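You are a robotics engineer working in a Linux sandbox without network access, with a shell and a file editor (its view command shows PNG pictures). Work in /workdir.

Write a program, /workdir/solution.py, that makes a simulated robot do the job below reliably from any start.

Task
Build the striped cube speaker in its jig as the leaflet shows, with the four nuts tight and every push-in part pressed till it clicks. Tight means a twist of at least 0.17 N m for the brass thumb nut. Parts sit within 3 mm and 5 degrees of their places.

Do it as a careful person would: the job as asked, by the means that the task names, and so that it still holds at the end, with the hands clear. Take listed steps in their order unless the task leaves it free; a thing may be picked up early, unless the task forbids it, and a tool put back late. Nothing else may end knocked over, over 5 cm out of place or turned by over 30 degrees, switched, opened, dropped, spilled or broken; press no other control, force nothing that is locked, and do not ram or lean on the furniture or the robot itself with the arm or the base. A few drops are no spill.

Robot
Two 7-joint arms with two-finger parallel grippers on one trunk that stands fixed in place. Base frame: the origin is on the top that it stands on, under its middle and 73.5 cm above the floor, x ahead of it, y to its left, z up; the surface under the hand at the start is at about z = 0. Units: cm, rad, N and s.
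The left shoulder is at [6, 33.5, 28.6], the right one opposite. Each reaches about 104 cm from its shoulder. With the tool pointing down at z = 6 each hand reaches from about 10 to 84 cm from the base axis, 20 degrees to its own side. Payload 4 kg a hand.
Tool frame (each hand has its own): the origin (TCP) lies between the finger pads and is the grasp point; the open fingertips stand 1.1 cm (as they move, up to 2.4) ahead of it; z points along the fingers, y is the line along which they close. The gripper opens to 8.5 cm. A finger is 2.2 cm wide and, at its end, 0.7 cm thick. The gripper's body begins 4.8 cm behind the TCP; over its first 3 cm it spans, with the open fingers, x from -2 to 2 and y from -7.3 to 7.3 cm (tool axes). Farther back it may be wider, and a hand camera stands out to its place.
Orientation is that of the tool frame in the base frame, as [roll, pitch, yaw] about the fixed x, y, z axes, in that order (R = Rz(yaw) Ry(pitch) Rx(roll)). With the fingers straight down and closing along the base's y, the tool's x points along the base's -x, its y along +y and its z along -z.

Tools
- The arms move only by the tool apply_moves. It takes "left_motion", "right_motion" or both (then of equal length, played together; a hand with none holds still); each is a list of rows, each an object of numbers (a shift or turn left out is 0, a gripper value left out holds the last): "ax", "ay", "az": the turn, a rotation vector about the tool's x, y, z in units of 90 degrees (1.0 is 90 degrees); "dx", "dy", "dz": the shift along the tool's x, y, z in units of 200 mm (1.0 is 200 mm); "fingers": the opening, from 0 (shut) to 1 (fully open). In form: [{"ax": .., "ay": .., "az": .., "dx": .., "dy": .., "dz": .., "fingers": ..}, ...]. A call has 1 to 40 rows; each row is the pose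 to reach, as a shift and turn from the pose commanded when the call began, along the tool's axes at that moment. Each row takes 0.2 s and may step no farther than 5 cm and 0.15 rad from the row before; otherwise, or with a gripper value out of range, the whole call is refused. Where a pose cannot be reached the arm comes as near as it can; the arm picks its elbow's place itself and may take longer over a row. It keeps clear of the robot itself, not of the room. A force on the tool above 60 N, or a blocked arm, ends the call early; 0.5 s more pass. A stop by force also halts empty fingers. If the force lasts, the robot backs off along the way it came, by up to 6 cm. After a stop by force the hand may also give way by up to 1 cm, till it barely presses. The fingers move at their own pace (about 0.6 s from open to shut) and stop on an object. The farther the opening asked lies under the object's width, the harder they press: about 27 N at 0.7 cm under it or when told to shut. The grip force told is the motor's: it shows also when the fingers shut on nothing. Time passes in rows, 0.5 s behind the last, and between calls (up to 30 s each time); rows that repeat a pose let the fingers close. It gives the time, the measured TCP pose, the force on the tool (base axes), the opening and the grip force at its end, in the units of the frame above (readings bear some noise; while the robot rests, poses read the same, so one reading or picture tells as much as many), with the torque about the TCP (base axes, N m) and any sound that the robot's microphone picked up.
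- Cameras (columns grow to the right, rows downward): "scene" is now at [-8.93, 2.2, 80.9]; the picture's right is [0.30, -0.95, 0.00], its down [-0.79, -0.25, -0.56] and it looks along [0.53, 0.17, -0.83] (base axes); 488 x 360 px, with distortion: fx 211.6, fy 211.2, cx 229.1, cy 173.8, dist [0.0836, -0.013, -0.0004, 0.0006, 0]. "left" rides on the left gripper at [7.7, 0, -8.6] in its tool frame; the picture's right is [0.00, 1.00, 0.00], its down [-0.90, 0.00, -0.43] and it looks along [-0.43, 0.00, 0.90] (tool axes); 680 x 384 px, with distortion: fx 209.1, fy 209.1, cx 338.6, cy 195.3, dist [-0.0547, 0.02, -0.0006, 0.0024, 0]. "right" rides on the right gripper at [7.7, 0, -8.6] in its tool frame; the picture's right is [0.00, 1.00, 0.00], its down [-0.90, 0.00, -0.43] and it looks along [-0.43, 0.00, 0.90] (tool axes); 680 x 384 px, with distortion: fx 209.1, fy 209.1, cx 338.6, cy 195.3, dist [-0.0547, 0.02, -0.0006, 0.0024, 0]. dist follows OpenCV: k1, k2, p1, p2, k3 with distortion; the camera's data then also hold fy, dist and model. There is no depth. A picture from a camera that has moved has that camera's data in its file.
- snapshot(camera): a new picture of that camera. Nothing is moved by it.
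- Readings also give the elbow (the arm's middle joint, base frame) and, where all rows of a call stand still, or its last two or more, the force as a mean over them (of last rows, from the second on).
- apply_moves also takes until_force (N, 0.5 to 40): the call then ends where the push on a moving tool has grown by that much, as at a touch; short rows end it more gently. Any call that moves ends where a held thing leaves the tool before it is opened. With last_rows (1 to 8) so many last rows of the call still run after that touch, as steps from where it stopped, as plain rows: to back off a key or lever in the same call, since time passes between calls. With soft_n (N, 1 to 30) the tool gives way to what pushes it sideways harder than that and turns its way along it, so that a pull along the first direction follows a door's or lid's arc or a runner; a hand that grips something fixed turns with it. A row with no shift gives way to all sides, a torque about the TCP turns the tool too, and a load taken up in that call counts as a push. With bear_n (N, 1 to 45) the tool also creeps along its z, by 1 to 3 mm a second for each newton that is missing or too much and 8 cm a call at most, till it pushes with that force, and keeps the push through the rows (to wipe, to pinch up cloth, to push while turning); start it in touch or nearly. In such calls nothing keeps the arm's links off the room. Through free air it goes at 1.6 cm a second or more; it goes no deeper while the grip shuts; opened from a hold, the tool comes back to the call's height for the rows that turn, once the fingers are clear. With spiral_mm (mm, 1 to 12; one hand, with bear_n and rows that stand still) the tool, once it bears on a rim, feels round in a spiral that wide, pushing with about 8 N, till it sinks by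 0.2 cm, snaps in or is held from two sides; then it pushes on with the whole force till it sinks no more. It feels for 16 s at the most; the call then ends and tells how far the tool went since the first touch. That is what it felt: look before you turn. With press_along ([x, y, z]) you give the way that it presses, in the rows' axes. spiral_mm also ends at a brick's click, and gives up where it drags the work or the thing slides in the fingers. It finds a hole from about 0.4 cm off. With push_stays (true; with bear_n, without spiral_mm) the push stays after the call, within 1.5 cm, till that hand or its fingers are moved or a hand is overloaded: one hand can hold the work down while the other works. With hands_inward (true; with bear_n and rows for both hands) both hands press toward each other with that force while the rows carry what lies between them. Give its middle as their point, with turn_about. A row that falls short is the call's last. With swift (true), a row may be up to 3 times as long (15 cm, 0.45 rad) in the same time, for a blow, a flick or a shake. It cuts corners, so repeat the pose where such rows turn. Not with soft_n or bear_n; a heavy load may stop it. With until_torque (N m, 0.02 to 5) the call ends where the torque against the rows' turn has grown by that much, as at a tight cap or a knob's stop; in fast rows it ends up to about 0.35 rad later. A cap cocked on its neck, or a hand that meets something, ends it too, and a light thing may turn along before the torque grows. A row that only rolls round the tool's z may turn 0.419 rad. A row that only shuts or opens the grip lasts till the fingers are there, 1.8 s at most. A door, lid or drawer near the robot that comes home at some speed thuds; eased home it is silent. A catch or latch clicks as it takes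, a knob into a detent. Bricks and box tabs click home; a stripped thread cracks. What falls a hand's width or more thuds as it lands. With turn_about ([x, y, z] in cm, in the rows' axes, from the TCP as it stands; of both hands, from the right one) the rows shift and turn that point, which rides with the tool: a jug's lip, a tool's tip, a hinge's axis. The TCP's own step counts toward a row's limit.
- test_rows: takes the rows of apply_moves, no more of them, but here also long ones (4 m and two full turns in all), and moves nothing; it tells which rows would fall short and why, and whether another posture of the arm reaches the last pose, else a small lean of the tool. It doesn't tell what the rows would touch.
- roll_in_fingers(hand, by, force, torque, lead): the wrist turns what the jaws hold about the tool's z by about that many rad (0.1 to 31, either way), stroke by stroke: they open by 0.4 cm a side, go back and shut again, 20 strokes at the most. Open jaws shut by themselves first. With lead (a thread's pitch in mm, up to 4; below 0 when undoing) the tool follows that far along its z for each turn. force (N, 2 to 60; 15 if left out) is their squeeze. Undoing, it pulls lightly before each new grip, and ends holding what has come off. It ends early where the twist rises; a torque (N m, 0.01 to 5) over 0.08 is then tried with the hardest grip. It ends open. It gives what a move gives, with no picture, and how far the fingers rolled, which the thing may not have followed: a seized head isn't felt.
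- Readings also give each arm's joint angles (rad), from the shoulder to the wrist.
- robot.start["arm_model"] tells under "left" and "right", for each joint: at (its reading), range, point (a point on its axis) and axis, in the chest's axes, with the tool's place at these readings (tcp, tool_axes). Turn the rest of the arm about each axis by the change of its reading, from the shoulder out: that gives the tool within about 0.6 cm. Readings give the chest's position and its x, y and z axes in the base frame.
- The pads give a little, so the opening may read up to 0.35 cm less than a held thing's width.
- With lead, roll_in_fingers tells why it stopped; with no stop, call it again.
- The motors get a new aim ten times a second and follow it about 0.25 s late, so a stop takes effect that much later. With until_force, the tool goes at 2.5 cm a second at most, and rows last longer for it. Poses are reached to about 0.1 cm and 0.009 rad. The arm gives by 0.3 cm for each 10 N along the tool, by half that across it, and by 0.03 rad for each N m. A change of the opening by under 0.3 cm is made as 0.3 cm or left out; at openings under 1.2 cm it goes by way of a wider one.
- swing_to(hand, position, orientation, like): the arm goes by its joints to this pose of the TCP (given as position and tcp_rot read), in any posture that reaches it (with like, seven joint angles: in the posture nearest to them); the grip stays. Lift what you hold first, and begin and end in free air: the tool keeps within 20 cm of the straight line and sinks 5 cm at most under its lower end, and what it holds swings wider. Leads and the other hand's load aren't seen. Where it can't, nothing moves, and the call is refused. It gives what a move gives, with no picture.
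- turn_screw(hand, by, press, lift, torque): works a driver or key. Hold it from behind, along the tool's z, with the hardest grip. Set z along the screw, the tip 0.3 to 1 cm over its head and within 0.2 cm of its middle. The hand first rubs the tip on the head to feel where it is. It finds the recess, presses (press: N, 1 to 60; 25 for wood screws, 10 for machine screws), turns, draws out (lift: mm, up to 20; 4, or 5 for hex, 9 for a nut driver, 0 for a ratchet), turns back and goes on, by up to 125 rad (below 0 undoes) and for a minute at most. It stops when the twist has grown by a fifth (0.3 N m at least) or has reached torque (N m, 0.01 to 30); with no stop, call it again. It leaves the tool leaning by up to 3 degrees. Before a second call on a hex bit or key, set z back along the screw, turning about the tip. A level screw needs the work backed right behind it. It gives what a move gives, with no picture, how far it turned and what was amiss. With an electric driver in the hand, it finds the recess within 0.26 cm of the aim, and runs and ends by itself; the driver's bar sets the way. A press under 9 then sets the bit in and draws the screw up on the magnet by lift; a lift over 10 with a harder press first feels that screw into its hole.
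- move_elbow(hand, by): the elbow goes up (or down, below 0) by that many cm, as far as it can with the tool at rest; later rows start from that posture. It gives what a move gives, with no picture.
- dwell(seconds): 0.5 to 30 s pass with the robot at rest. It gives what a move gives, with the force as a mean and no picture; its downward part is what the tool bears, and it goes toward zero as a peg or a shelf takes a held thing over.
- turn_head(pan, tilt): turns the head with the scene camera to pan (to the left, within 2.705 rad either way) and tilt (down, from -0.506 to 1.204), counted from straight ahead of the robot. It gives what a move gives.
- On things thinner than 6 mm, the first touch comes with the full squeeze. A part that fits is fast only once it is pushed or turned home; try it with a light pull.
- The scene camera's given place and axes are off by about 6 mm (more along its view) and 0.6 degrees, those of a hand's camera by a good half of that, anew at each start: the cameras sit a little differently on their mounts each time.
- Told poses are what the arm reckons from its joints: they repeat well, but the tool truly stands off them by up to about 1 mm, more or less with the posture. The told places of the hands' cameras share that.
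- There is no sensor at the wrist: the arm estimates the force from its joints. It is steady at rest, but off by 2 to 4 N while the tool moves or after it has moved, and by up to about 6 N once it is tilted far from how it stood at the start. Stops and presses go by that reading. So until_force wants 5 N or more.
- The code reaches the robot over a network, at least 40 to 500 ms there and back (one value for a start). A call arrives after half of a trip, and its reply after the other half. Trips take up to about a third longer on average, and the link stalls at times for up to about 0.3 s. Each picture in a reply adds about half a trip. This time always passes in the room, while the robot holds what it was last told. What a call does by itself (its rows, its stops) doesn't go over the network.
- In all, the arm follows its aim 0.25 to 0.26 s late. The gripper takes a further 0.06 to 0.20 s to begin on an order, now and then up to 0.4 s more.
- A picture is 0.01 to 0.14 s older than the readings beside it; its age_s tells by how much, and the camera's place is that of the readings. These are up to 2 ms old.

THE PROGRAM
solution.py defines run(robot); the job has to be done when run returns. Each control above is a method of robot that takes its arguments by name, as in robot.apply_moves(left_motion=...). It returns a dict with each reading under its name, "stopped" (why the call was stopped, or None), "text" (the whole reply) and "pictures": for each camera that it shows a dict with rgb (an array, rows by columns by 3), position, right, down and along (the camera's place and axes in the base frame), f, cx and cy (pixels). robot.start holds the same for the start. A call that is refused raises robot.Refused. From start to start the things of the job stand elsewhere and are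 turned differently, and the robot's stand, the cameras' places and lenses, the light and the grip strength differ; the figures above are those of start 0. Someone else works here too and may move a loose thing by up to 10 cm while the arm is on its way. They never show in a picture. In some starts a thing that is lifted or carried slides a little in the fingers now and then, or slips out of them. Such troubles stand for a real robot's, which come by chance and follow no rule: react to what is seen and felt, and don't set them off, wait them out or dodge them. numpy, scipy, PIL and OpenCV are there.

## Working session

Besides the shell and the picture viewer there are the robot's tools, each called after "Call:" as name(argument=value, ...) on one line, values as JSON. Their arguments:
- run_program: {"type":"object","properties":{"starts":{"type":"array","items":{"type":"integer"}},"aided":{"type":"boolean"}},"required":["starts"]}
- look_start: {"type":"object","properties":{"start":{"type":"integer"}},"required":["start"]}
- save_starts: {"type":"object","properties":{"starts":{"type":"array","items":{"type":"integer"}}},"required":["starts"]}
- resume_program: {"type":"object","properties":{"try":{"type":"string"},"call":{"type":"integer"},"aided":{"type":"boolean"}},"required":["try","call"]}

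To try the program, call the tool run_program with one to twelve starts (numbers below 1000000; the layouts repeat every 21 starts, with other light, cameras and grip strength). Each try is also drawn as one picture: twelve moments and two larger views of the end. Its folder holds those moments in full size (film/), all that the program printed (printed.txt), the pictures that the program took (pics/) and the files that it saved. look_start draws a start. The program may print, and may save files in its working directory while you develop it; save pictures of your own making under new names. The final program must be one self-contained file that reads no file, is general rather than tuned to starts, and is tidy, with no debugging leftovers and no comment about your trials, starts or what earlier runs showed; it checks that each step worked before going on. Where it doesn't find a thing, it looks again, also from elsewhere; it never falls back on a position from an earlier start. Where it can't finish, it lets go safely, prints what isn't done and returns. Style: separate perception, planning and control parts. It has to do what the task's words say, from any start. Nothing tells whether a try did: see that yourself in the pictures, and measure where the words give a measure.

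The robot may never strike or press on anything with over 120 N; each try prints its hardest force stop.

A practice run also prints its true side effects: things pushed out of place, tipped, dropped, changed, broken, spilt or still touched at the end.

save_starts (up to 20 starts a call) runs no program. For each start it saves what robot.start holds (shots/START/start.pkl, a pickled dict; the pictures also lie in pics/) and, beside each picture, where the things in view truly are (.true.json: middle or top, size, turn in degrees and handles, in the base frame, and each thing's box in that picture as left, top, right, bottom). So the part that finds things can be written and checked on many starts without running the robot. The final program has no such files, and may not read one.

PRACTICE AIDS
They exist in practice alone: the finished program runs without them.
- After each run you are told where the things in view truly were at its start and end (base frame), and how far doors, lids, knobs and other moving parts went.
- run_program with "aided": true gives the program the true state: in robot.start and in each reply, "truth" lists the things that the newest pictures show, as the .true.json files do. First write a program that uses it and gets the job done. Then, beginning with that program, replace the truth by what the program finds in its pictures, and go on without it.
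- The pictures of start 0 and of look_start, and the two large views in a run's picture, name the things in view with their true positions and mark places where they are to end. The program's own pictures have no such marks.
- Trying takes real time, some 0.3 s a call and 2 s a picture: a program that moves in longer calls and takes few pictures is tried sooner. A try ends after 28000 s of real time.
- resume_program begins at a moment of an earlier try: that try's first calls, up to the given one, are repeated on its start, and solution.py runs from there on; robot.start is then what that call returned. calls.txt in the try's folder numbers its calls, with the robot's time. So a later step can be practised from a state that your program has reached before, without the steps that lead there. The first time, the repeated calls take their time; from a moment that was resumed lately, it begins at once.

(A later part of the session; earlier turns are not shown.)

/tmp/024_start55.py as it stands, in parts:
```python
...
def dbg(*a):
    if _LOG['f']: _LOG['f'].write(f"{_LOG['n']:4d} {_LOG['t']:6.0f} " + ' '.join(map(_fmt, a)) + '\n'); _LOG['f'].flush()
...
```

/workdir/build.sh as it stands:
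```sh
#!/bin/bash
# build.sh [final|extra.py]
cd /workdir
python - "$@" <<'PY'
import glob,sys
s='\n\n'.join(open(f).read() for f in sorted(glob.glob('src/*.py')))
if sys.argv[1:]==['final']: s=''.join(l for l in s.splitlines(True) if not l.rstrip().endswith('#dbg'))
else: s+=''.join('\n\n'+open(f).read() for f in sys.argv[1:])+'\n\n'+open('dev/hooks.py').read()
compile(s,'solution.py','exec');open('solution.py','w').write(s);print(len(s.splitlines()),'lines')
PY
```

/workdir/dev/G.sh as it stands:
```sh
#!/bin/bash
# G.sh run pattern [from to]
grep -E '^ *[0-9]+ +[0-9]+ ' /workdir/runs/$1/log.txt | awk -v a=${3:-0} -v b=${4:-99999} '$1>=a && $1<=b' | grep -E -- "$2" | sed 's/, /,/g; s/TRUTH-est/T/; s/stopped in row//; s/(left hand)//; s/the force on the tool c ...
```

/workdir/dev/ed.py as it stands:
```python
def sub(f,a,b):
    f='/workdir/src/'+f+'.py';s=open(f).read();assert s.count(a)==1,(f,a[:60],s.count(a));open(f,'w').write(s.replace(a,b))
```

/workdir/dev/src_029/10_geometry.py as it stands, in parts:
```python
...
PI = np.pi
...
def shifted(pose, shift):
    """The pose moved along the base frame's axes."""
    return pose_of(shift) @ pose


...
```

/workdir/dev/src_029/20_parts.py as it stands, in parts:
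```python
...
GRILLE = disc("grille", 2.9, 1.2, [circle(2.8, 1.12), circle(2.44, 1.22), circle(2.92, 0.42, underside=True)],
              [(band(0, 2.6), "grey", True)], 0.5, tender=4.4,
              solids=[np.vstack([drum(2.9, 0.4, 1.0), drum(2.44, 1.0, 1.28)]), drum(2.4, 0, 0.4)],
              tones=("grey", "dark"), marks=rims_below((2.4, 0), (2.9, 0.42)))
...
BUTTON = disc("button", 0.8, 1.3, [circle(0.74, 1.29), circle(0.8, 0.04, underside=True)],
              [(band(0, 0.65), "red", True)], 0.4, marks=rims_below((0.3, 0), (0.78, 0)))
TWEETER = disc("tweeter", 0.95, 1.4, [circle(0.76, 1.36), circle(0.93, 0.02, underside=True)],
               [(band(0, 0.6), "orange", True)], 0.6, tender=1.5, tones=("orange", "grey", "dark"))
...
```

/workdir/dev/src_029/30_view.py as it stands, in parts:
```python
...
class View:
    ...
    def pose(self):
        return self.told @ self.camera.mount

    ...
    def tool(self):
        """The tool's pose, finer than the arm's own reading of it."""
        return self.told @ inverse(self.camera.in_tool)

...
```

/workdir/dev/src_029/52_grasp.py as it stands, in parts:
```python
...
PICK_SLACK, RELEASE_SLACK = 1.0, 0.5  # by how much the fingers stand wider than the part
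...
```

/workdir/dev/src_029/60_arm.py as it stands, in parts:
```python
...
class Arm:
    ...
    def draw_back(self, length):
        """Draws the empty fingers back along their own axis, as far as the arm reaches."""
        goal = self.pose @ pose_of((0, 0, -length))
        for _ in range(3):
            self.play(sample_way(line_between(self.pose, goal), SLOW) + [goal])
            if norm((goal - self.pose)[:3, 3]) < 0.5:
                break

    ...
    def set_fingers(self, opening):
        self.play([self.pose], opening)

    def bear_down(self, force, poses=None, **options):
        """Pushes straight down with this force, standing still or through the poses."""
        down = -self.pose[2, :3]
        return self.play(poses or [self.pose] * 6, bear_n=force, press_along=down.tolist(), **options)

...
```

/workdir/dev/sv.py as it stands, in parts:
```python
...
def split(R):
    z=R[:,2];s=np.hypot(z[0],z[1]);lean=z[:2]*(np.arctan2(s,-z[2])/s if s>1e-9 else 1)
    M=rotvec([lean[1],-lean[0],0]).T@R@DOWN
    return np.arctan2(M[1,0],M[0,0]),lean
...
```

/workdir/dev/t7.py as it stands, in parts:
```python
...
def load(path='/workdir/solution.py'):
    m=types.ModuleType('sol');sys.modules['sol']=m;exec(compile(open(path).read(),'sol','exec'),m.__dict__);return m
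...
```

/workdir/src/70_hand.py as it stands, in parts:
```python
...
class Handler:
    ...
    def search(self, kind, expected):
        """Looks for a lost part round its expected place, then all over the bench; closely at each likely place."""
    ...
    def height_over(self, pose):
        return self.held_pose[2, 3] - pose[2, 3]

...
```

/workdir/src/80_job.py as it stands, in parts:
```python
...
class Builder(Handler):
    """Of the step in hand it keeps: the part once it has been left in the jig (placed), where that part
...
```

```bash
cd /workdir && for r in 030_start57; do W=170 dev/G.sh $r 'OFFSET|lowered|spiral|bear |press |inspect|SETBACK|MOVED|made out|transfer|staging|take |snap|pop|thud' | grep -v '# apply' | grep -vE "ring|board|nut|driver|front|felt" | head -150; done
```

```text
 28 70 transfer amplifier [45.25,26.28] merit 0.815 drop 0.000 turn 0.000 at [0.0,0.0,3.48]
 35 95 take amplifier off [-0.14,0.0,0.06] agree 0.609 0.105 w 2.000 T [-0.0,0.11,-0.0] yaw -174.0 tilt 1
 36 97 OFFSET amplifier 0.244 5.240
 39 103 lowered amplifier 0.445 ['']
 40 105 bear 0.424 ['']
 46 115 press 15 0.034 ['','']
 47 116 press 25 -0.096 ['','','snap']
 54 130 inspect amplifier [0.12,-0.05,0.28] 0.001 agree 0.659 0.999 T [-0.07,0.06,-0.28] yaw -180.0 tilt 0
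 54 130 transfer battery [49.78,25.15] merit 0.929 drop 0.000 turn -0.002 at [0.0,0.0,3.49]
 60 137 take battery off [-0.05,-0.07,-0.01] agree 0.737 0.000 w 1.800 T [0.04,0.11,-0.0] yaw -172.0 tilt 0
 61 139 OFFSET battery 0.313 1.449
 64 145 lowered battery 0.643 ['']
 65 147 bear 0.593 ['']
 71 156 press 15 0.384 ['','']
 72 158 MOVED amplifier module [59.5,11.9,2.1] [0.0,-0.1,-0.1] tilt 0
 72 158 press 25 -0.066 ['','','snap']
 79 171 inspect battery [-0.03,-0.04,0.04] 0.000 agree 0.783 0.993 T [0.13,0.02,-0.04] yaw -180.0 tilt 0
 98 201 transfer port tube [39.35,24.5] merit 1.499 drop 0.000 turn -0.526 at [0.0,0.0,5.48]
 105 212 take port tube off [-0.09,-0.02,0.07] agree 0.778 0.000 w 2.000 T [0.07,0.09,-0.0] yaw 164.0 tilt 0
 106 213 OFFSET port tube 0.200 3.652
 114 223 lowered port tube 0.586 ['']
 115 225 bear 0.535 ['']
 121 234 press 15 0.003 ['','']
 122 236 press 25 -0.097 ['','','snap']
 128 245 inspect port tube [0.01,-0.01,0.05] 0.001 agree 0.772 0.947 T [0.08,-0.03,-0.06] yaw 140.0 tilt 0
 199 358 MOVED battery pack [64.6,12.0,2.1] [-0.1,0.1,0.0] tilt 0
 420 974 spiral 0.510 None
 421 979 MOVED battery pack [64.7,12.1,2.1] [0.1,0.1,0.0] tilt 0
 421 979 MOVED amplifier module [59.5,12.1,2.1] [0.0,0.1,-0.1] tilt 0
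 562 1436 transfer button [66.12,36.21] merit 1.511 drop 0.000 turn -0.008 at [0.0,0.0,2.9]
 568 1444 take button off [-0.0,0.01,0.06] agree 1.000 0.000 w 1.600 
 574 1453 lowered button 0.067 ['']
 575 1454 bear -0.063 ['snap']
 582 1466 inspect button [-0.02,-0.06,0.05] 0.000 agree 0.797 0.974 
 582 1466 staging knob [29.83,29.98,0.0] 0 -> [34.0,27.5,0.0] 0 2.898
 588 1475 take knob off [0.04,-0.0,0.04] agree 1.000 0.000 w 2.000 
 593 1482 transfer knob [34.0,27.49] merit 1.505 drop 0.000 turn 0.257 at [0.0,0.0,2.98]
 599 1489 take knob off [-0.07,0.01,-0.05] agree 1.000 0.000 w 2.000 
 605 1498 lowered knob 0.086 ['']
 606 1500 bear -0.035 ['snap']
 613 1512 inspect knob [0.01,-0.02,0.06] 0.000 agree 1.000 1.000 
 613 1512 staging knob [24.93,35.08,0.0] 0 -> [34.0,27.5,0.0] 0 2.751
 620 1524 take knob off [-0.08,0.01,0.0] agree 1.000 0.000 w 2.000 
 625 1532 transfer knob [34.08,27.59] merit 1.506 drop 0.000 turn 0.258 at [0.0,0.0,2.98]
 631 1539 take knob off [-0.1,-0.0,0.0] agree 1.000 0.000 w 2.000 
 632 1540 OFFSET knob 0.218 2.930
 637 1548 lowered knob 0.519 ['']
 638 1550 bear -0.040 ['snap']
 645 1562 inspect knob [-0.0,0.03,0.05] 0.000 agree 0.944 1.000 
 645 1562 staging tweeter [30.31,35.3,0.0] 0 -> [36.0,33.5,0.0] 0 2.961
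 651 1572 take tweeter off [-0.09,0.01,0.01] agree 0.821 0.000 w 1.840 T [0.05,0.03,-0.0] yaw -148.0 tilt 1
 653 1574 MOVED copper dome tweeter [36.1,33.6,2.1] [5.7,-1.5,-0.3] tilt 1
 656 1579 transfer tweeter [36.06,33.48] merit 1.542 drop 0.000 turn -0.266 at [0.0,0.0,3.09]
 662 1585 take tweeter off [-0.01,0.01,0.06] agree 0.679 0.000 w 1.840 T [0.07,0.03,0.0] yaw -149.0 tilt 0
 667 1594 lowered tweeter 0.071 ['']
 668 1596 bear 0.031 ['']
 674 1605 press 15 -0.111 ['','']
 675 1608 press 25 -1.061 ['','','snap']
 681 1617 inspect tweeter [-0.02,0.08,-0.02] 0.000 agree 0.529 0.464 T [-0.0,5.15,5.31] yaw -91.0 tilt 2
 684 1625 press 15 -0.941 ['','']
 685 1627 press 25 -1.121 ['','','snap']
 686 1628 MOVED battery pack [64.5,12.0,2.3] [-0.1,0.0,0.2] tilt 1
 686 1628 MOVED amplifier module [59.3,12.0,2.3] [-0.1,0.1,0.1] tilt 1
 687 1630 MOVED battery pack [64.5,10.2,2.6] [-0.2,-1.7,0.5] tilt 4
 687 1630 MOVED amplifier module [59.3,10.4,2.6] [-0.2,-1.5,0.0] tilt 4
 688 1631 transfer grille [58.36,24.13] merit 1.402 drop 0.000 turn -0.794 at [0.0,0.0,2.48]
 694 1640 take grille off [-0.01,0.03,0.08] agree 0.443 0.059 w 5.760 
 695 1642 OFFSET grille 0.302 2.502
 703 1651 lowered grille 0.919 ['']
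 704 1652 bear 0.889 ['']
 710 1661 MOVED battery pack [64.6,10.3,2.6] [0.1,0.1,0.0] tilt 4
 710 1661 press 15 1.232 ['','']
 711 1663 press 25 1.242 ['','','']
 712 1665 press 35 1.192 ['','','','']
 717 1674 inspect grille [0.08,-0.1,0.24] 0.066 agree 0.454 0.805 
 717 1674 SETBACK it didn't click 
 731 1703 made out grille [62.08,11.98,12.72] tilt 0 fill 0.472 ev -7.192 agree 0.422 
 741 1730 made out grille [62.02,12.01,12.71] tilt 2 fill 0.503 ev -10.690 agree 0.376 
 778 1819 made out grille [61.96,11.97,12.31] tilt 0 fill 0.205 ev 0.000 agree 0.000 
 787 1839 made out grille [61.96,11.97,12.31] tilt 0 fill 0.685 ev 0.000 agree 0.000 
 798 1868 made out grille [61.96,11.97,12.31] tilt 0 fill 0.193 ev 0.000 agree 0.000 
 809 1897 made out grille [61.96,11.97,12.31] tilt 0 fill 0.185 ev 0.000 agree 0.000 
 809 1897 SETBACK it wasn't found 
 822 1928 made out grille [62.09,11.97,12.67] tilt 0 fill 0.477 ev -11.472 agree 0.399 
 832 1955 made out grille [62.0,11.91,12.58] tilt 173 fill 0.504 ev -10.317 agree 0.378 
 871 2050 made out grille [61.96,11.97,12.31] tilt 0 fill 0.197 ev 0.000 agree 0.000 
 881 2077 made out grille [61.96,11.97,12.31] tilt 0 fill 0.205 ev 0.000 agree 0.000 
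 890 2097 made out grille [12.01,1.79,2.85] tilt 88 fill 0.655 ev 4.292 agree 0.403 
 901 2125 made out grille [61.96,11.97,12.31] tilt 0 fill 0.201 ev 0.000 agree 0.000 
 901 2125 SETBACK it wasn't found 
 914 2157 made out grille [62.12,12.0,12.73] tilt 0 fill 0.468 ev -1.024 agree 0.448 
 923 2182 made out grille [62.03,11.93,12.64] tilt 3 fill 0.503 ev -10.389 agree 0.385 
 960 2274 made out grille [61.96,11.97,12.31] tilt 0 fill 0.189 ev 0.000 agree 0.000 
 969 2296 made out grille [61.96,11.97,12.31] tilt 0 fill 0.190 ev 0.000 agree 0.000 
 978 2316 made out grille [61.96,11.97,12.31] tilt 0 fill 0.653 ev 0.000 agree 0.000 
 989 2345 made out grille [61.96,11.97,12.31] tilt 0 fill 0.201 ev 0.000 agree 0.000 
 989 2345 SETBACK it wasn't found 
1002 2377 made out grille [62.05,11.96,12.65] tilt 0 fill 0.466 ev -5.633 agree 0.420 
1011 2402 made out grille [61.99,11.92,12.57] tilt 174 fill 0.505 ev -19.026 agree 0.354 
1049 2496 made out grille [61.96,11.97,12.31] tilt 0 fill 0.205 ev 0.000 agree 0.000 
1059 2523 made out grille [61.96,11.97,12.31] tilt 0 fill 0.190 ev 0.000 agree 0.000 
1068 2545 made out grille [61.96,11.97,12.31] tilt 0 fill 0.179 ev 0.000 agree 0.000 
1080 2575 made out grille [61.96,11.97,12.31] tilt 0 fill 0.194 ev 0.000 agree 0.000 
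1080 2575 SETBACK it wasn't found 
1093 2606 made out grille [61.61,12.46,12.69] tilt 180 fill 0.469 ev -14.609 agree 0.407 
1102 2631 made out grille [62.39,11.57,14.2] tilt 136 fill 0.508 ev -13.825 agree 0.383 
1142 2727 made out grille [61.96,11.97,12.31] tilt 0 fill 0.206 ev 0.000 agree 0.000 
1152 2754 made out grille [61.96,11.97,12.31] tilt 0 fill 0.205 ev 0.000 agree 0.000 
1161 2774 made out grille [61.96,11.97,12.31] tilt 0 fill 0.647 ev 0.000 agree 0.000 
1171 2798 made out grille [61.96,11.97,12.31] tilt 0 fill 0.212 ev 0.000 agree 0.000 
1171 2798 SETBACK it wasn't found 
1185 2832 made out grille [62.09,12.01,12.71] tilt 0 fill 0.473 ev -4.462 agree 0.431 
1194 2857 made out grille [61.99,11.93,12.61] tilt 173 fill 0.506 ev -9.940 agree 0.378 
1229 2942 made out grille [61.96,11.97,12.31] tilt 0 fill 0.183 ev 0.000 agree 0.000 
1240 2970 made out grille [61.96,11.97,12.31] tilt 0 fill 0.206 ev 0.000 agree 0.000 
1249 2990 made out grille [61.96,11.97,12.31] tilt 0 fill 0.684 ev 0.000 agree 0.000 
1260 3019 made out grille [61.96,11.97,12.31] tilt 0 fill 0.191 ev 0.000 agree 0.000 
1260 3019 SETBACK it wasn't found 
1273 3050 made out grille [62.11,12.02,12.73] tilt 0 fill 0.466 ev 0.312 agree 0.436 
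1282 3075 made out grille [61.94,11.86,12.55] tilt 175 fill 0.498 ev -9.033 agree 0.389 
1324 3176 made out grille [61.96,11.97,12.31] tilt 0 fill 0.205 ev 0.000 agree 0.000 
1334 3203 made out grille [61.96,11.97,12.31] tilt 0 fill 0.200 ev 0.000 agree 0.000 
1343 3225 made out grille [61.96,11.97,12.31] tilt 0 fill 0.184 ev 0.000 agree 0.000 
1355 3256 made out grille [61.96,11.97,12.31] tilt 0 fill 0.190 ev 0.000 agree 0.000 
1355 3256 SETBACK it wasn't found 
```

```bash
cd /workdir && W=230 dev/G.sh 030_start57 '.' 660 690 | grep -v MOVED; echo; W=170 dev/G.sh 030_start78 'OFFSET|lowered|spiral|bear |press |inspect|SETBACK|made out|transfer|staging|take |snap|pop|thud' | grep -v '# apply' | grep -vE "ring|board|nut|driver|front|felt" | head -50; sed -n '/^NUT = /,/^KIT/p' src/20_parts*.py; grep -n "tender" src/*.py | cut -c1-190
```

```text
 660 1584 # apply 5 until_f=6.0 [36.14,33.4,3.13] w 2.920 F [-0.7,-0.2,1.9] T 0.020 
 661 1585 # apply 1 [36.14,33.48,3.11] w 1.840 F [-0.9,-0.6,1.2] T 0.000 
 662 1585 take tweeter off [-0.01,0.01,0.06] agree 0.679 0.000 w 1.840 T [0.07,0.03,0.0] yaw -149.0 tilt 0
 663 1586 # apply 3 [36.12,33.5,4.68] w 1.840 F [-0.2,-1.6,0.0] T -0.030 
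 664 1591 # apply 21 [62.09,7.38,17.44] w 1.840 F [-0.1,-0.5,2.4] T -0.110 
 665 1592 # apply 2 [62.09,7.46,15.9] w 1.840 F [-0.4,0.1,1.0] T -0.080 
 666 1592 hold moved [-0.0,-0.0,-0.0] [-0.0,0.0,-0.0] agree 0.714 0.714 T [0.03,0.06,0.05] yaw -164.0 tilt 0
 666 1592 misfit 0.054 0.340 0.002
 667 1594 # apply 4 until_f=6.0 [62.01,7.46,14.83] w 1.840 F [-0.6,-0.6,3.1] T -0.030 4 : FORCE
 667 1594 lowered tweeter 0.071 ['']
 668 1596 # apply 6 bear_n=20 [62.02,7.45,14.79] w 1.840 F [-8.6,2.4,20.4] T -0.020 
 668 1596 bear 0.031 ['']
 669 1598 # apply 1 [62.0,7.44,14.72] w 2.440 F [-0.3,-1.0,2.6] T -0.020 
 670 1599 # apply 4 [62.08,7.46,15.65] w 2.440 F [0.0,-0.9,1.8] T -0.030 
 671 1600 # apply 3 [62.01,7.46,16.75] w 2.440 F [-0.3,-0.9,2.2] T -0.090 
 672 1602 # apply 3 [62.0,7.46,16.73] w 1.520 F [-0.3,-0.8,2.3] T -0.090 
 673 1604 # apply 4 until_f=6.0 [62.06,7.47,15.49] w 1.520 F [-1.3,-0.8,3.5] T -0.040 4 : FORCE
 674 1605 # apply 6 bear_n=15 [62.12,7.47,15.4] w 1.640 F [-3.5,1.1,15.0] T -0.030 
 674 1605 press 15 -0.111 ['','']
 675 1608 # apply 6 bear_n=25 [62.25,7.55,14.45] w 1.840 F [-1.1,0.2,11.9] T -0.110 snap 
 675 1608 press 25 -1.061 ['','','snap']
 676 1610 # apply 4 [62.05,7.45,16.2] w 1.840 F [0.4,-0.3,1.6] T 0.020 pop 
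 677 1611 # apply 2 [62.27,7.59,16.9] w 1.840 F [0.5,-1.0,0.7] T -0.030 
 678 1612 # apply 5 [59.01,12.0,19.77] w 1.840 F [0.0,-1.0,1.2] T -0.120 
 680 1617 # apply 20 [62.01,12.91,19.89] w 1.840 F [0.5,-0.1,1.0] T -0.100 
 681 1617 inspect tweeter [-0.02,0.08,-0.02] 0.000 agree 0.529 0.464 T [-0.0,5.15,5.31] yaw -91.0 tilt 2
 682 1622 # apply 18 [62.09,7.42,16.73] w 1.840 F [-0.3,-0.4,1.5] T -0.020 
 683 1623 # apply 4 until_f=6.0 [62.05,7.55,15.25] w 1.840 F [-0.6,0.3,2.6] T -0.050 
 684 1625 # apply 6 bear_n=15 [62.11,7.49,14.57] w 1.840 F [-1.5,0.8,14.9] T -0.050 
 684 1625 press 15 -0.941 ['','']
 685 1627 # apply 6 bear_n=25 [62.12,7.51,14.39] w 1.840 F [-4.8,2.1,24.7] T -0.080 snap 
 685 1627 press 25 -1.121 ['','','snap']
 686 1628 # apply 4 [61.98,7.72,14.72] w 1.840 F [1.3,2.5,-12.0] T -0.130 
 687 1630 # apply 4 [62.1,7.32,17.51] w 1.920 F [-1.5,0.6,1.0] T 0.000 pop 
 688 1631 # apply 2 [62.19,7.55,16.86] w 1.920 F [-0.5,0.4,1.6] T 0.020 
 688 1631 transfer grille [58.36,24.13] merit 1.402 drop 0.000 turn -0.794 at [0.0,0.0,2.48]
 689 1635 # apply 19 [58.35,24.15,8.92] w 6.840 F [0.5,-0.2,2.2] T 0.000 
 690 1635 confirm grille 0.612 0.008

 29 70 transfer amplifier [45.28,26.24] merit 0.854 drop 0.000 turn 0.001 at [0.0,0.0,3.48]
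 36 95 take amplifier off [0.07,0.0,0.07] agree 0.739 0.017 w 2.020 T [0.02,0.11,-0.0] yaw -175.0 tilt 0
 42 104 lowered amplifier 0.384 ['']
 43 106 bear 0.004 ['snap']
 52 123 inspect amplifier [0.06,-0.02,0.28] 0.001 agree 0.830 0.987 T [-0.08,0.07,-0.28] yaw 180.0 tilt 0
 52 123 transfer battery [49.86,25.14] merit 0.929 drop 0.000 turn -0.003 at [0.0,0.0,3.49]
 58 130 take battery off [-0.04,-0.06,-0.03] agree 0.737 0.000 w 1.800 T [0.09,0.13,0.0] yaw -173.0 tilt 0
 59 131 OFFSET battery 0.299 0.459
 62 138 lowered battery 0.583 ['']
 63 139 bear 0.573 ['']
 69 148 press 15 -0.283 ['','']
 70 150 press 25 -0.923 ['','','']
 71 152 press 35 -1.383 ['','','','']
 79 167 inspect battery [-0.09,0.01,-0.33] 0.000 agree 0.725 0.997 T [-0.55,0.07,0.53] yaw -180.0 tilt 51
 79 167 SETBACK it didn't click 
 94 198 made out battery [64.0,11.95,2.31] tilt 53 fill 0.876 ev 148.840 agree 0.727 T [-0.0,0.05,-0.01] yaw -180.0 tilt 51
 94 198 staging battery [64.89,11.94,1.66] 53 -> [56.0,33.0,-0.01] 0 0.673
 119 253 made out battery [56.11,33.01,1.1] tilt 0 fill 0.913 ev 164.638 agree 0.683 T [-0.01,-0.01,0.0] yaw -121.0 tilt 0
 119 253 transfer battery [56.11,33.01] merit 0.893 drop 0.000 turn -0.001 at [0.0,0.0,3.49]
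 127 272 take battery off [-0.0,0.02,0.04] agree 0.700 0.000 w 1.800 T [-0.0,0.03,0.0] yaw -121.0 tilt 0
 137 285 lowered battery 0.518 ['']
 138 290 spiral 0.088 6 : it sank and bears again,or is held from two sides
 145 303 inspect battery [-0.03,0.04,-0.05] 0.000 agree 0.841 0.983 T [-0.02,0.02,0.05] yaw 180.0 tilt 0
 162 332 transfer port tube [39.37,24.44] merit 1.500 drop 0.000 turn -0.526 at [0.0,0.0,5.48]
 168 341 take port tube off [0.02,0.05,0.07] agree 0.766 0.000 w 2.020 T [-0.01,0.11,-0.0] yaw 164.0 tilt 0
 169 342 OFFSET port tube 0.248 2.290
 174 350 lowered port tube 0.576 ['']
 175 352 bear 0.476 ['']
 181 361 press 15 -0.003 ['','']
 182 363 press 25 -0.123 ['','','snap']
 188 372 inspect port tube [0.03,-0.03,0.02] 0.001 agree 0.900 0.847 T [0.04,0.08,-0.02] yaw 131.0 tilt 0
 634 1570 transfer button [66.18,36.22] merit 1.511 drop 0.000 turn -0.008 at [0.0,0.0,2.9]
 640 1580 take button off [-0.03,0.06,0.01] agree 0.870 0.000 w 1.580 
 641 1581 OFFSET button 0.244 5.869
 646 1588 lowered button 0.736 ['']
 647 1590 bear 0.066 ['']
 653 1600 press 15 0.001 ['','']
 654 1602 press 25 -0.299 ['','','']
 660 1612 inspect button [0.04,0.0,0.77] 0.000 agree 0.302 0.000 
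 660 1612 SETBACK it didn't click 
 674 1640 made out button [65.02,18.08,0.65] tilt 180 fill 0.002 ev 9.844 agree 0.470 
 702 1705 SETBACK it wasn't found 
 718 1738 made out button [65.35,18.03,0.65] tilt 180 fill 0.001 ev 4.004 agree 0.486 
 745 1801 SETBACK it wasn't found 
 759 1832 made out button [65.9,18.58,0.65] tilt 180 fill 0.002 ev 24.215 agree 0.510 
 785 1893 SETBACK it wasn't found 
 800 1925 made out button [65.99,18.48,0.65] tilt 0 fill 0.002 ev 10.869 agree 0.427 
 826 1986 SETBACK it wasn't found 
 840 2018 made out button [66.15,16.43,12.66] tilt 180 fill 0.000 ev 33.517 agree 0.470 
 867 2080 SETBACK it wasn't found 
NUT = disc("thumb nut", 1.2, 1.4, [cylinder(1.14, 1.38, 0.35), circle(0.3, 1.36)],
           [(band(0.5, 1.1), "brass", True)], 0.35, solids=[drum(1.18, 0.35, 1.4), drum(0.68, 0, 0.35)],
           marks=[circle(0.68, 1.38), *rims_below((0.3, 0), (0.68, 0), (1.14, 0.37))])
KNOB = disc("knob", 1.0, 1.6, [circle(0.93, 1.6)],
            [(band(0, 0.85), "grey", True), (band(0, 0.85), "pale", True)], 0.5, clarity=0.78,
            tones=("grey", "pale"), marks=rims_below((0.3, 0), (1.0, 0)))
BUTTON = disc("button", 0.8, 1.3, [circle(0.74, 1.29), circle(0.8, 0.04, underside=True)],
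              [(band(0, 0.65), "red", True)], 0.4, marks=rims_below((0.3, 0), (0.78, 0)))
TWEETER = disc("tweeter", 0.95, 1.4, [circle(0.76, 1.36), circle(0.93, 0.02, underside=True)],
               [(band(0, 0.6), "orange", True)], 0.6, tender=1.5, tones=("orange", "grey", "dark"))

KIT = {BASE: 1, BIRCH_RING: 2, WALNUT_RING: 2, BOARD: 1, FRONT: 1, DRIVER: 1, BATTERY: 1, PORT: 1, FELT: 1,
src/20_parts.py:102:    `tender` is the width of a middle that is not to be pressed on.  At least the share `clarity`
src/20_parts.py:117:    tender: float = 0.0
src/20_parts.py:230:              [(band(0, 2.1), "pale", True), (band(2.45, 2.75), "pale", False)], 2.9, tender=4.8,
src/20_parts.py:234:              [(band(0, 2.6), "grey", True)], 0.5, tender=4.4,
src/20_parts.py:246:               [(band(0, 0.6), "orange", True)], 0.6, tender=1.5, tones=("orange", "grey", "dark"))
src/52_grasp.py:88:    tip_height = kind.height + tip_reach(kind.tender) - tip_reach(kind.width)
src/52_grasp.py:90:    merits = [(pose_merit(tool, kind.tender, obstacles, FARTHEST), tool) for tool in tools]
src/54_righting.py:27:    return frames + [pose_of(kind.middle) @ by_faces] * (not kind.tender)
src/70_hand.py:168:        self.travel(shifted(tool, 1.3 * UP), part.kind.tender)
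```

```bash
cd /workdir && python - <<'E'
import re,glob,collections,numpy as np,pickle
G=collections.defaultdict(list)
for f in sorted(glob.glob('runs/02[3-8]_start*/log.txt')):
    A=[l for l in open(f) if re.match(r' *\d+ +\d+ ',l)]
    for i,l in enumerate(A):
        m=re.search(r' lowered ([a-z ]+?) (-?\d+\.\d+)',l)
        if m and i+2<len(A) and A[i+2].split()[2]=='bear':
            F=re.search(r'F \[(.*?)\]',A[i+1]).group(1).split(',')[2]
            pr=[k.split()[4] for k in A[i+3:i+16] if k.split()[2]=='press']
            G[m.group(1)].append(('snap' in A[i+2],float(m.group(2)),float(A[i+2].split()[3]),float(F),pr))
for k,v in G.items():
    print(k,'click: h',np.round(np.percentile([x[2] for x in v if x[0]],[0,50,100]),2),'F',np.round(np.percentile([x[3] for x in v if x[0]],[0,50,100]),1))
    print('   none:',' '.join(f'{g:.2f}>{h:.2f}/{F:.0f}N'+str([round(float(p),2) for p in pr]).replace(' ','') for c,g,h,F,pr in v if not c))
R=pickle.load(open('runs/030_start57/rec.pkl','rb'))
for i in range(671,679): 
    q=R[i][2]; print(i,q.get('left_opening'),q.get('left_grasp_force'),q.get('heard'))
print(R[675][2]['text'][:900])
E
```

```text
amplifier click: h [-0.16 -0.    0.04] F [15.5 19.6 20.8]
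   none: 0.15>0.12/20N[-0.0,-0.09] 0.26>0.23/20N[0.04,-0.06] 0.13>0.10/19N[-0.0,-0.08] 0.42>0.41/19N[0.02,-0.09]
port tube click: h [-0.16 -0.02  0.03] F [18.3 20.  21. ]
   none: 0.42>0.45/20N[0.01,-0.08]
button click: h [-0.13 -0.04  0.09] F [19.1 20.2 21.1]
   none: 
knob click: h [-0.53 -0.09 -0.  ] F [15.4 19.  20.9]
   none: 0.06>0.02/20N[-0.01,-0.11] 0.52>0.02/20N[-0.01,-0.1] 0.07>-0.41/15N[-0.04,-0.13] 0.60>-0.15/12N[0.01,-0.07] 0.14>-0.25/17N[0.01,-0.08] 0.64>0.60/20N[-0.03,-0.13] 0.08>-0.11/18N[-0.01,-0.12] 0.52>-0.11/18N[0.01,-0.1] 0.56>0.05/19N[0.03,-0.1] 0.65>0.53/19N[-0.05,-0.16] 0.57>0.53/20N[] 0.53>-0.00/19N[-0.05,-0.16]
tweeter click: h [-0.15 -0.04  0.02] F [18.1 19.4 20.5]
   none: 
grille click: h [-0.22 -0.13 -0.09] F [18.1 18.8 19.6]
   none: 0.04>-0.05/20N[-0.11] 0.04>0.00/20N[0.04,-0.07] 0.02>-0.03/19N[0.05,-0.05] 0.05>-0.01/20N[0.06,-0.05] 0.03>-0.05/20N[0.06,-0.08] 0.08>0.04/20N[0.07,-0.03] 0.04>-0.04/20N[-0.02,-0.07] 0.14>0.10/20N[-0.1] 0.08>0.05/20N[0.03,-0.06] 0.02>-0.06/20N[-0.0,-0.13] 0.15>0.06/19N[0.05] 0.05>-0.00/20N[0.05,-0.06] 0.11>0.06/21N[0.07,-0.05] 0.04>-0.06/21N[0.04,-0.08] 0.07>0.02/20N[0.03,-0.02] 0.06>-0.03/20N[0.06,-0.06]
battery click: h [-0.05 -0.    0.04] F [17.3 18.9 20.8]
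   none: 0.15>0.12/19N[-0.0,-0.09] 0.11>0.07/19N[0.05,-0.05] 0.15>0.11/20N[0.07,-0.04] 0.13>0.10/19N[0.0,-0.1] 0.37>0.32/20N[-0.07,-0.16] 0.45>0.43/20N[0.01,-0.09] 0.17>0.13/20N[0.01,-0.09] 0.10>0.06/20N[0.01,-0.09] 0.15>0.12/21N[0.01,-0.09] 0.42>0.39/20N[-0.0,-0.1] 0.34>0.05/20N[-0.02,-0.11]
671 2.44 0.0 None
672 1.52 0.1 None
673 1.52 0.5 None
674 1.64 2.6 None
675 1.84 20.5 snap
676 1.84 19.8 pop
677 1.84 20.0 None
678 1.84 20.0 None
time: 1608.0
left_position: [62.25, 7.55, 14.45]
left_tcp_rot: [-3.14, -0.003, 0.256]
left_contact_force: [-1.1, 0.2, 11.9]
left_mean force: [-4.08, 1.32, 18.25]
left_torque: [0.28, -0.25, -0.11]
left_opening: 1.84
left_grasp_force: 20.5
left_joint angles: [0.49, 0.866, 0.15, 1.047, -0.117, 1.234, -0.613]
left_elbow: [34.61, 18.3, 55.8]
right_position: [35.02, -34.97, 42.0]
right_tcp_rot: [-3.14, 0.002, -1.569]
right_contact_force: [1.0, -1.2, 0.7]
right_mean force: [0.99, -1.31, 0.7]
right_torque: [0.6, 0.0, -0.11]
right_opening: 8.52
right_grasp_force: 0.1
right_joint angles: [-0.038, -0.054, 0.033, 1.55, 0.0, 1.646, -1.497]
right_elbow: [3.68, -33.4, 70.6]
left joints allow a turn about the tool's z of: [4.189, -2.793]
chest position: [0.02, -0.0, 28.58]
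chest axes: [[1.0, 0.0, 0.0002], [0.0, 1.0, 0.0], [-0.0002, 0.0, 1.0]]
head pan, tilt: [0.239, 0.929]
heard: snap
```

```bash
cd /workdir/dev && python - <<'E'
from ed import sub
sub('80_job','''        force = 20 if step.fixing == "pushed" else 8
        if on_rim and not self.clicked:
            self.arm.bear_down(force, spiral_mm=3)
''','''        pushes = PUSHES if step.fixing == "pushed" else ()
        if on_rim and not self.clicked:
            self.arm.bear_down(min(pushes, default=8), spiral_mm=3)
''')
sub('80_job','''        elif step.fixing == "pushed" and not self.clicked:
            self.arm.bear_down(force)
            dbg('  bear', self.height_over(goal), self.arm.sounds[-1:])  #dbg
''','''        for force in pushes:
            if not self.clicked:
                self.arm.bear_down(force)
                dbg('  bear', self.height_over(goal), self.arm.sounds[-1:], force)  #dbg
''')
sub('80_job','''FAULTS = {''','''PUSHES = (20, 27)  # N, on a part that is still in the fingers
FAULTS = {''')
sub('70_hand','''        self.arm.draw_back(tool[2, 3] + 1.4 - self.arm.pose[2, 3])
''','''        if part.kind.tender and self.arm.squeezing:  # the fingertips have slid off its rim and now hold it
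            self.arm.set_fingers(self.arm.opening + RELEASE_SLACK)
        self.arm.draw_back(tool[2, 3] + 1.4 - self.arm.pose[2, 3])
''')
E
cat > e_off.py <<'E'
# experiment: the grille's first two insertions are aimed off its seat without the spiral; the tweeter and button aren't pushed in the hand at first
_ins, _push = Builder.insert, Builder.push_in
_seen = []; _rng = np.random.default_rng()
def _insert(self, step, goal):
    self._off = step.kind is GRILLE and _seen.count(id(step)) < 2
    self._soft = step.kind in (TWEETER, BUTTON) and id(step) not in _seen
    _seen.append(id(step))
    if self._off:
        a = _rng.uniform(0, 2 * PI); r = _rng.uniform(0.22, 0.34)
        goal = shifted(goal, (r * np.cos(a), r * np.sin(a), 0)); dbg('OFFSET', step.kind.name, r, a)
    return _ins(self, step, goal)
def _push_in(self, step, goal, on_rim):
    global PUSHES
    PUSHES = () if self._soft else (20, 27)
    return _push(self, step, goal, on_rim and not self._off)
Builder.insert, Builder.push_in = _insert, _push_in
E
cd .. && ./build.sh dev/e_off.py
```

```text
2304 lines
```

Call:
run_program(starts=[106,57,78], aided=true)

```text
start 106: the program ran to its end; ended at 2060 s after 760 calls; force stops 0; side effects: none; picture: runs/031_start106/film.png
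truly, at the start (base frame, cm): felt damper middle [25.5, 23.5, 2.0], turned 161.0 degrees; birch ring middle [92.1, 26.9, 1.0], turned -162.0 degrees; walnut ring middle [76.3, 29.6, 1.0], turned 175.0 degrees; birch ring middle [72.3, 10.8, 1.0], turned 169.0 degrees; walnut ring middle [94.6, 9.7, 1.0], turned 170.0 degrees; birch driver board middle [39.0, 12.6, 0.8], turned -174.0 degrees; white cone driver middle [63.3, 25.7, 1.8], turned 158.0 degrees; walnut front plate middle [17.0, 11.9, 1.0], turned 166.0 degrees; battery pack middle [43.8, 23.7, 1.1], turned 171.0 degrees; amplifier module middle [37.1, 26.0, 1.1], turned 175.0 degrees; port tube middle [31.4, 22.4, 2.4], turned 156.0 degrees; brass thumb nut middle [46.3, 36.0, 0.7], turned -174.0 degrees; brass thumb nut middle [39.3, 31.7, 0.7], turned -149.0 degrees; brass thumb nut middle [32.9, 36.4, 0.7], turned 179.0 degrees; brass thumb nut middle [27.8, 29.8, 0.7], turned 158.0 degrees; copper dome tweeter middle [28.6, 34.3, 0.9], turned -179.0 degrees
truly, at the end (base frame, cm): birch ring middle [57.0, 12.0, 6.3], turned 180.0 degrees; walnut ring middle [57.0, 11.9, 4.4], turned -180.0 degrees; birch ring middle [57.0, 11.9, 2.6], turned -180.0 degrees; walnut ring middle [57.0, 12.0, 8.2], turned 180.0 degrees; birch driver board middle [57.0, 12.0, 10.0], turned 180.0 degrees; walnut front plate middle [57.0, 12.0, 11.8], turned -180.0 degrees; brass thumb nut middle [52.4, 16.6, 12.7], turned -168.0 degrees; brass thumb nut middle [61.6, 16.6, 12.7], turned 171.0 degrees; brass thumb nut middle [52.5, 7.4, 12.7], turned 2.0 degrees; brass thumb nut middle [61.7, 7.4, 12.7], turned -39.0 degrees; copper dome tweeter middle [57.1, 7.5, 12.5], turned 170.0 degrees; aluminium knob middle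 [52.4, 11.9, 12.8], turned -150.0 degrees; aluminium knob middle [61.6, 12.0, 12.8], turned -166.0 degrees; power button middle [57.0, 16.6, 12.6], turned 165.0 degrees; round grille middle [57.0, 12.0, 12.3], turned 100.0 degrees; walnut speaker back middle [57.0, 12.0, 6.4], turned -180.0 degrees

start 57: the program ran to its end; ended at 1609 s after 694 calls; force stops 0; side effects: none; picture: runs/031_start57/film.png
truly, at the start (base frame, cm): felt damper middle [29.5, 24.1, 2.0], turned -178.0 degrees; birch ring middle [98.1, 27.8, 1.0], turned -166.0 degrees; walnut ring middle [79.5, 28.1, 1.0], turned 180.0 degrees; birch ring middle [79.9, 13.3, 1.0], turned 175.0 degrees; walnut ring middle [97.0, 12.1, 1.0], turned 170.0 degrees; birch driver board middle [47.5, 13.4, 0.8], turned 179.0 degrees; white cone driver middle [66.9, 27.3, 1.8], turned -165.0 degrees; walnut front plate middle [25.9, 13.8, 1.0], turned 171.0 degrees; battery pack middle [49.8, 25.2, 1.1], turned -172.0 degrees; amplifier module middle [45.3, 26.3, 1.1], turned -175.0 degrees; port tube middle [39.4, 24.5, 2.4], turned 164.0 degrees; brass thumb nut middle [48.9, 31.6, 0.7], turned -175.0 degrees; brass thumb nut middle [43.8, 32.2, 0.7], turned -165.0 degrees; brass thumb nut middle [38.3, 35.5, 0.7], turned -168.0 degrees; brass thumb nut middle [38.8, 29.9, 0.7], turned -161.0 degrees; copper dome tweeter middle [30.4, 35.1, 0.9], turned -147.0 degrees
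truly, at the end (base frame, cm): birch ring middle [62.0, 11.9, 6.3], turned 180.0 degrees; walnut ring middle [62.0, 11.9, 4.4], turned 180.0 degrees; birch ring middle [62.0, 11.9, 2.5], turned 180.0 degrees; walnut ring middle [62.1, 11.9, 8.2], turned -180.0 degrees; birch driver board middle [62.1, 12.0, 10.0], turned -180.0 degrees; walnut front plate middle [62.1, 12.0, 11.8], turned 180.0 degrees; brass thumb nut middle [66.7, 7.3, 12.7], turned -97.0 degrees; brass thumb nut middle [57.5, 7.3, 12.7], turned -63.0 degrees; brass thumb nut middle [66.7, 16.5, 12.7], turned -140.0 degrees; brass thumb nut middle [57.5, 16.5, 12.7], turned 147.0 degrees; copper dome tweeter middle [62.1, 7.5, 12.5], turned -166.0 degrees; aluminium knob middle [57.5, 12.0, 12.8], turned -153.0 degrees; aluminium knob middle [66.7, 12.0, 12.8], turned 162.0 degrees; power button middle [62.1, 16.6, 12.6], turned -174.0 degrees; round grille middle [62.1, 12.0, 12.3], turned 142.0 degrees; walnut speaker back middle [62.1, 11.9, 6.4], turned 180.0 degrees

start 78: the program ran to its end; ended at 1659 s after 722 calls; force stops 1, the hardest at 60 N; side effects: none; picture: runs/031_start78/film.png
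truly, at the start (base frame, cm): felt damper middle [29.5, 24.1, 2.0], turned -178.0 degrees; birch ring middle [98.1, 27.8, 1.0], turned -166.0 degrees; walnut ring middle [79.5, 28.1, 1.0], turned 180.0 degrees; birch ring middle [79.9, 13.3, 1.0], turned 175.0 degrees; walnut ring middle [97.0, 12.1, 1.0], turned 170.0 degrees; birch driver board middle [47.5, 13.4, 0.8], turned 179.0 degrees; white cone driver middle [66.9, 27.3, 1.8], turned -165.0 degrees; walnut front plate middle [25.9, 13.8, 1.0], turned 171.0 degrees; battery pack middle [49.8, 25.2, 1.1], turned -172.0 degrees; amplifier module middle [45.3, 26.3, 1.1], turned -175.0 degrees; port tube middle [39.4, 24.5, 2.4], turned 164.0 degrees; brass thumb nut middle [48.9, 31.6, 0.7], turned -175.0 degrees; brass thumb nut middle [43.8, 32.2, 0.7], turned -165.0 degrees; brass thumb nut middle [38.3, 35.5, 0.7], turned -168.0 degrees; brass thumb nut middle [38.8, 29.9, 0.7], turned -161.0 degrees; copper dome tweeter middle [30.4, 35.1, 0.9], turned -147.0 degrees
truly, at the end (base frame, cm): birch ring middle [62.0, 11.9, 6.3], turned 180.0 degrees; walnut ring middle [62.0, 11.9, 4.5], turned 180.0 degrees; birch ring middle [62.0, 12.0, 2.6], turned -180.0 degrees; walnut ring middle [62.0, 11.9, 8.2], turned -180.0 degrees; birch driver board middle [62.0, 11.9, 10.0], turned 180.0 degrees; walnut front plate middle [62.0, 11.9, 11.8], turned 180.0 degrees; brass thumb nut middle [66.7, 7.4, 12.7], turned 88.0 degrees; brass thumb nut middle [57.5, 7.4, 12.7], turned 132.0 degrees; brass thumb nut middle [57.5, 16.6, 12.7], turned 141.0 degrees; brass thumb nut middle [66.7, 16.6, 12.7], turned 132.0 degrees; copper dome tweeter middle [62.0, 7.4, 12.5], turned -164.0 degrees; aluminium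 knob middle [57.4, 11.9, 12.8], turned -152.0 degrees; aluminium knob middle [66.6, 11.9, 12.8], turned 164.0 degrees; power button middle [62.0, 16.5, 12.6], turned 177.0 degrees; round grille middle [62.0, 11.9, 12.3], turned -132.0 degrees; walnut speaker back middle [62.1, 12.0, 6.4], turned -180.0 degrees
```

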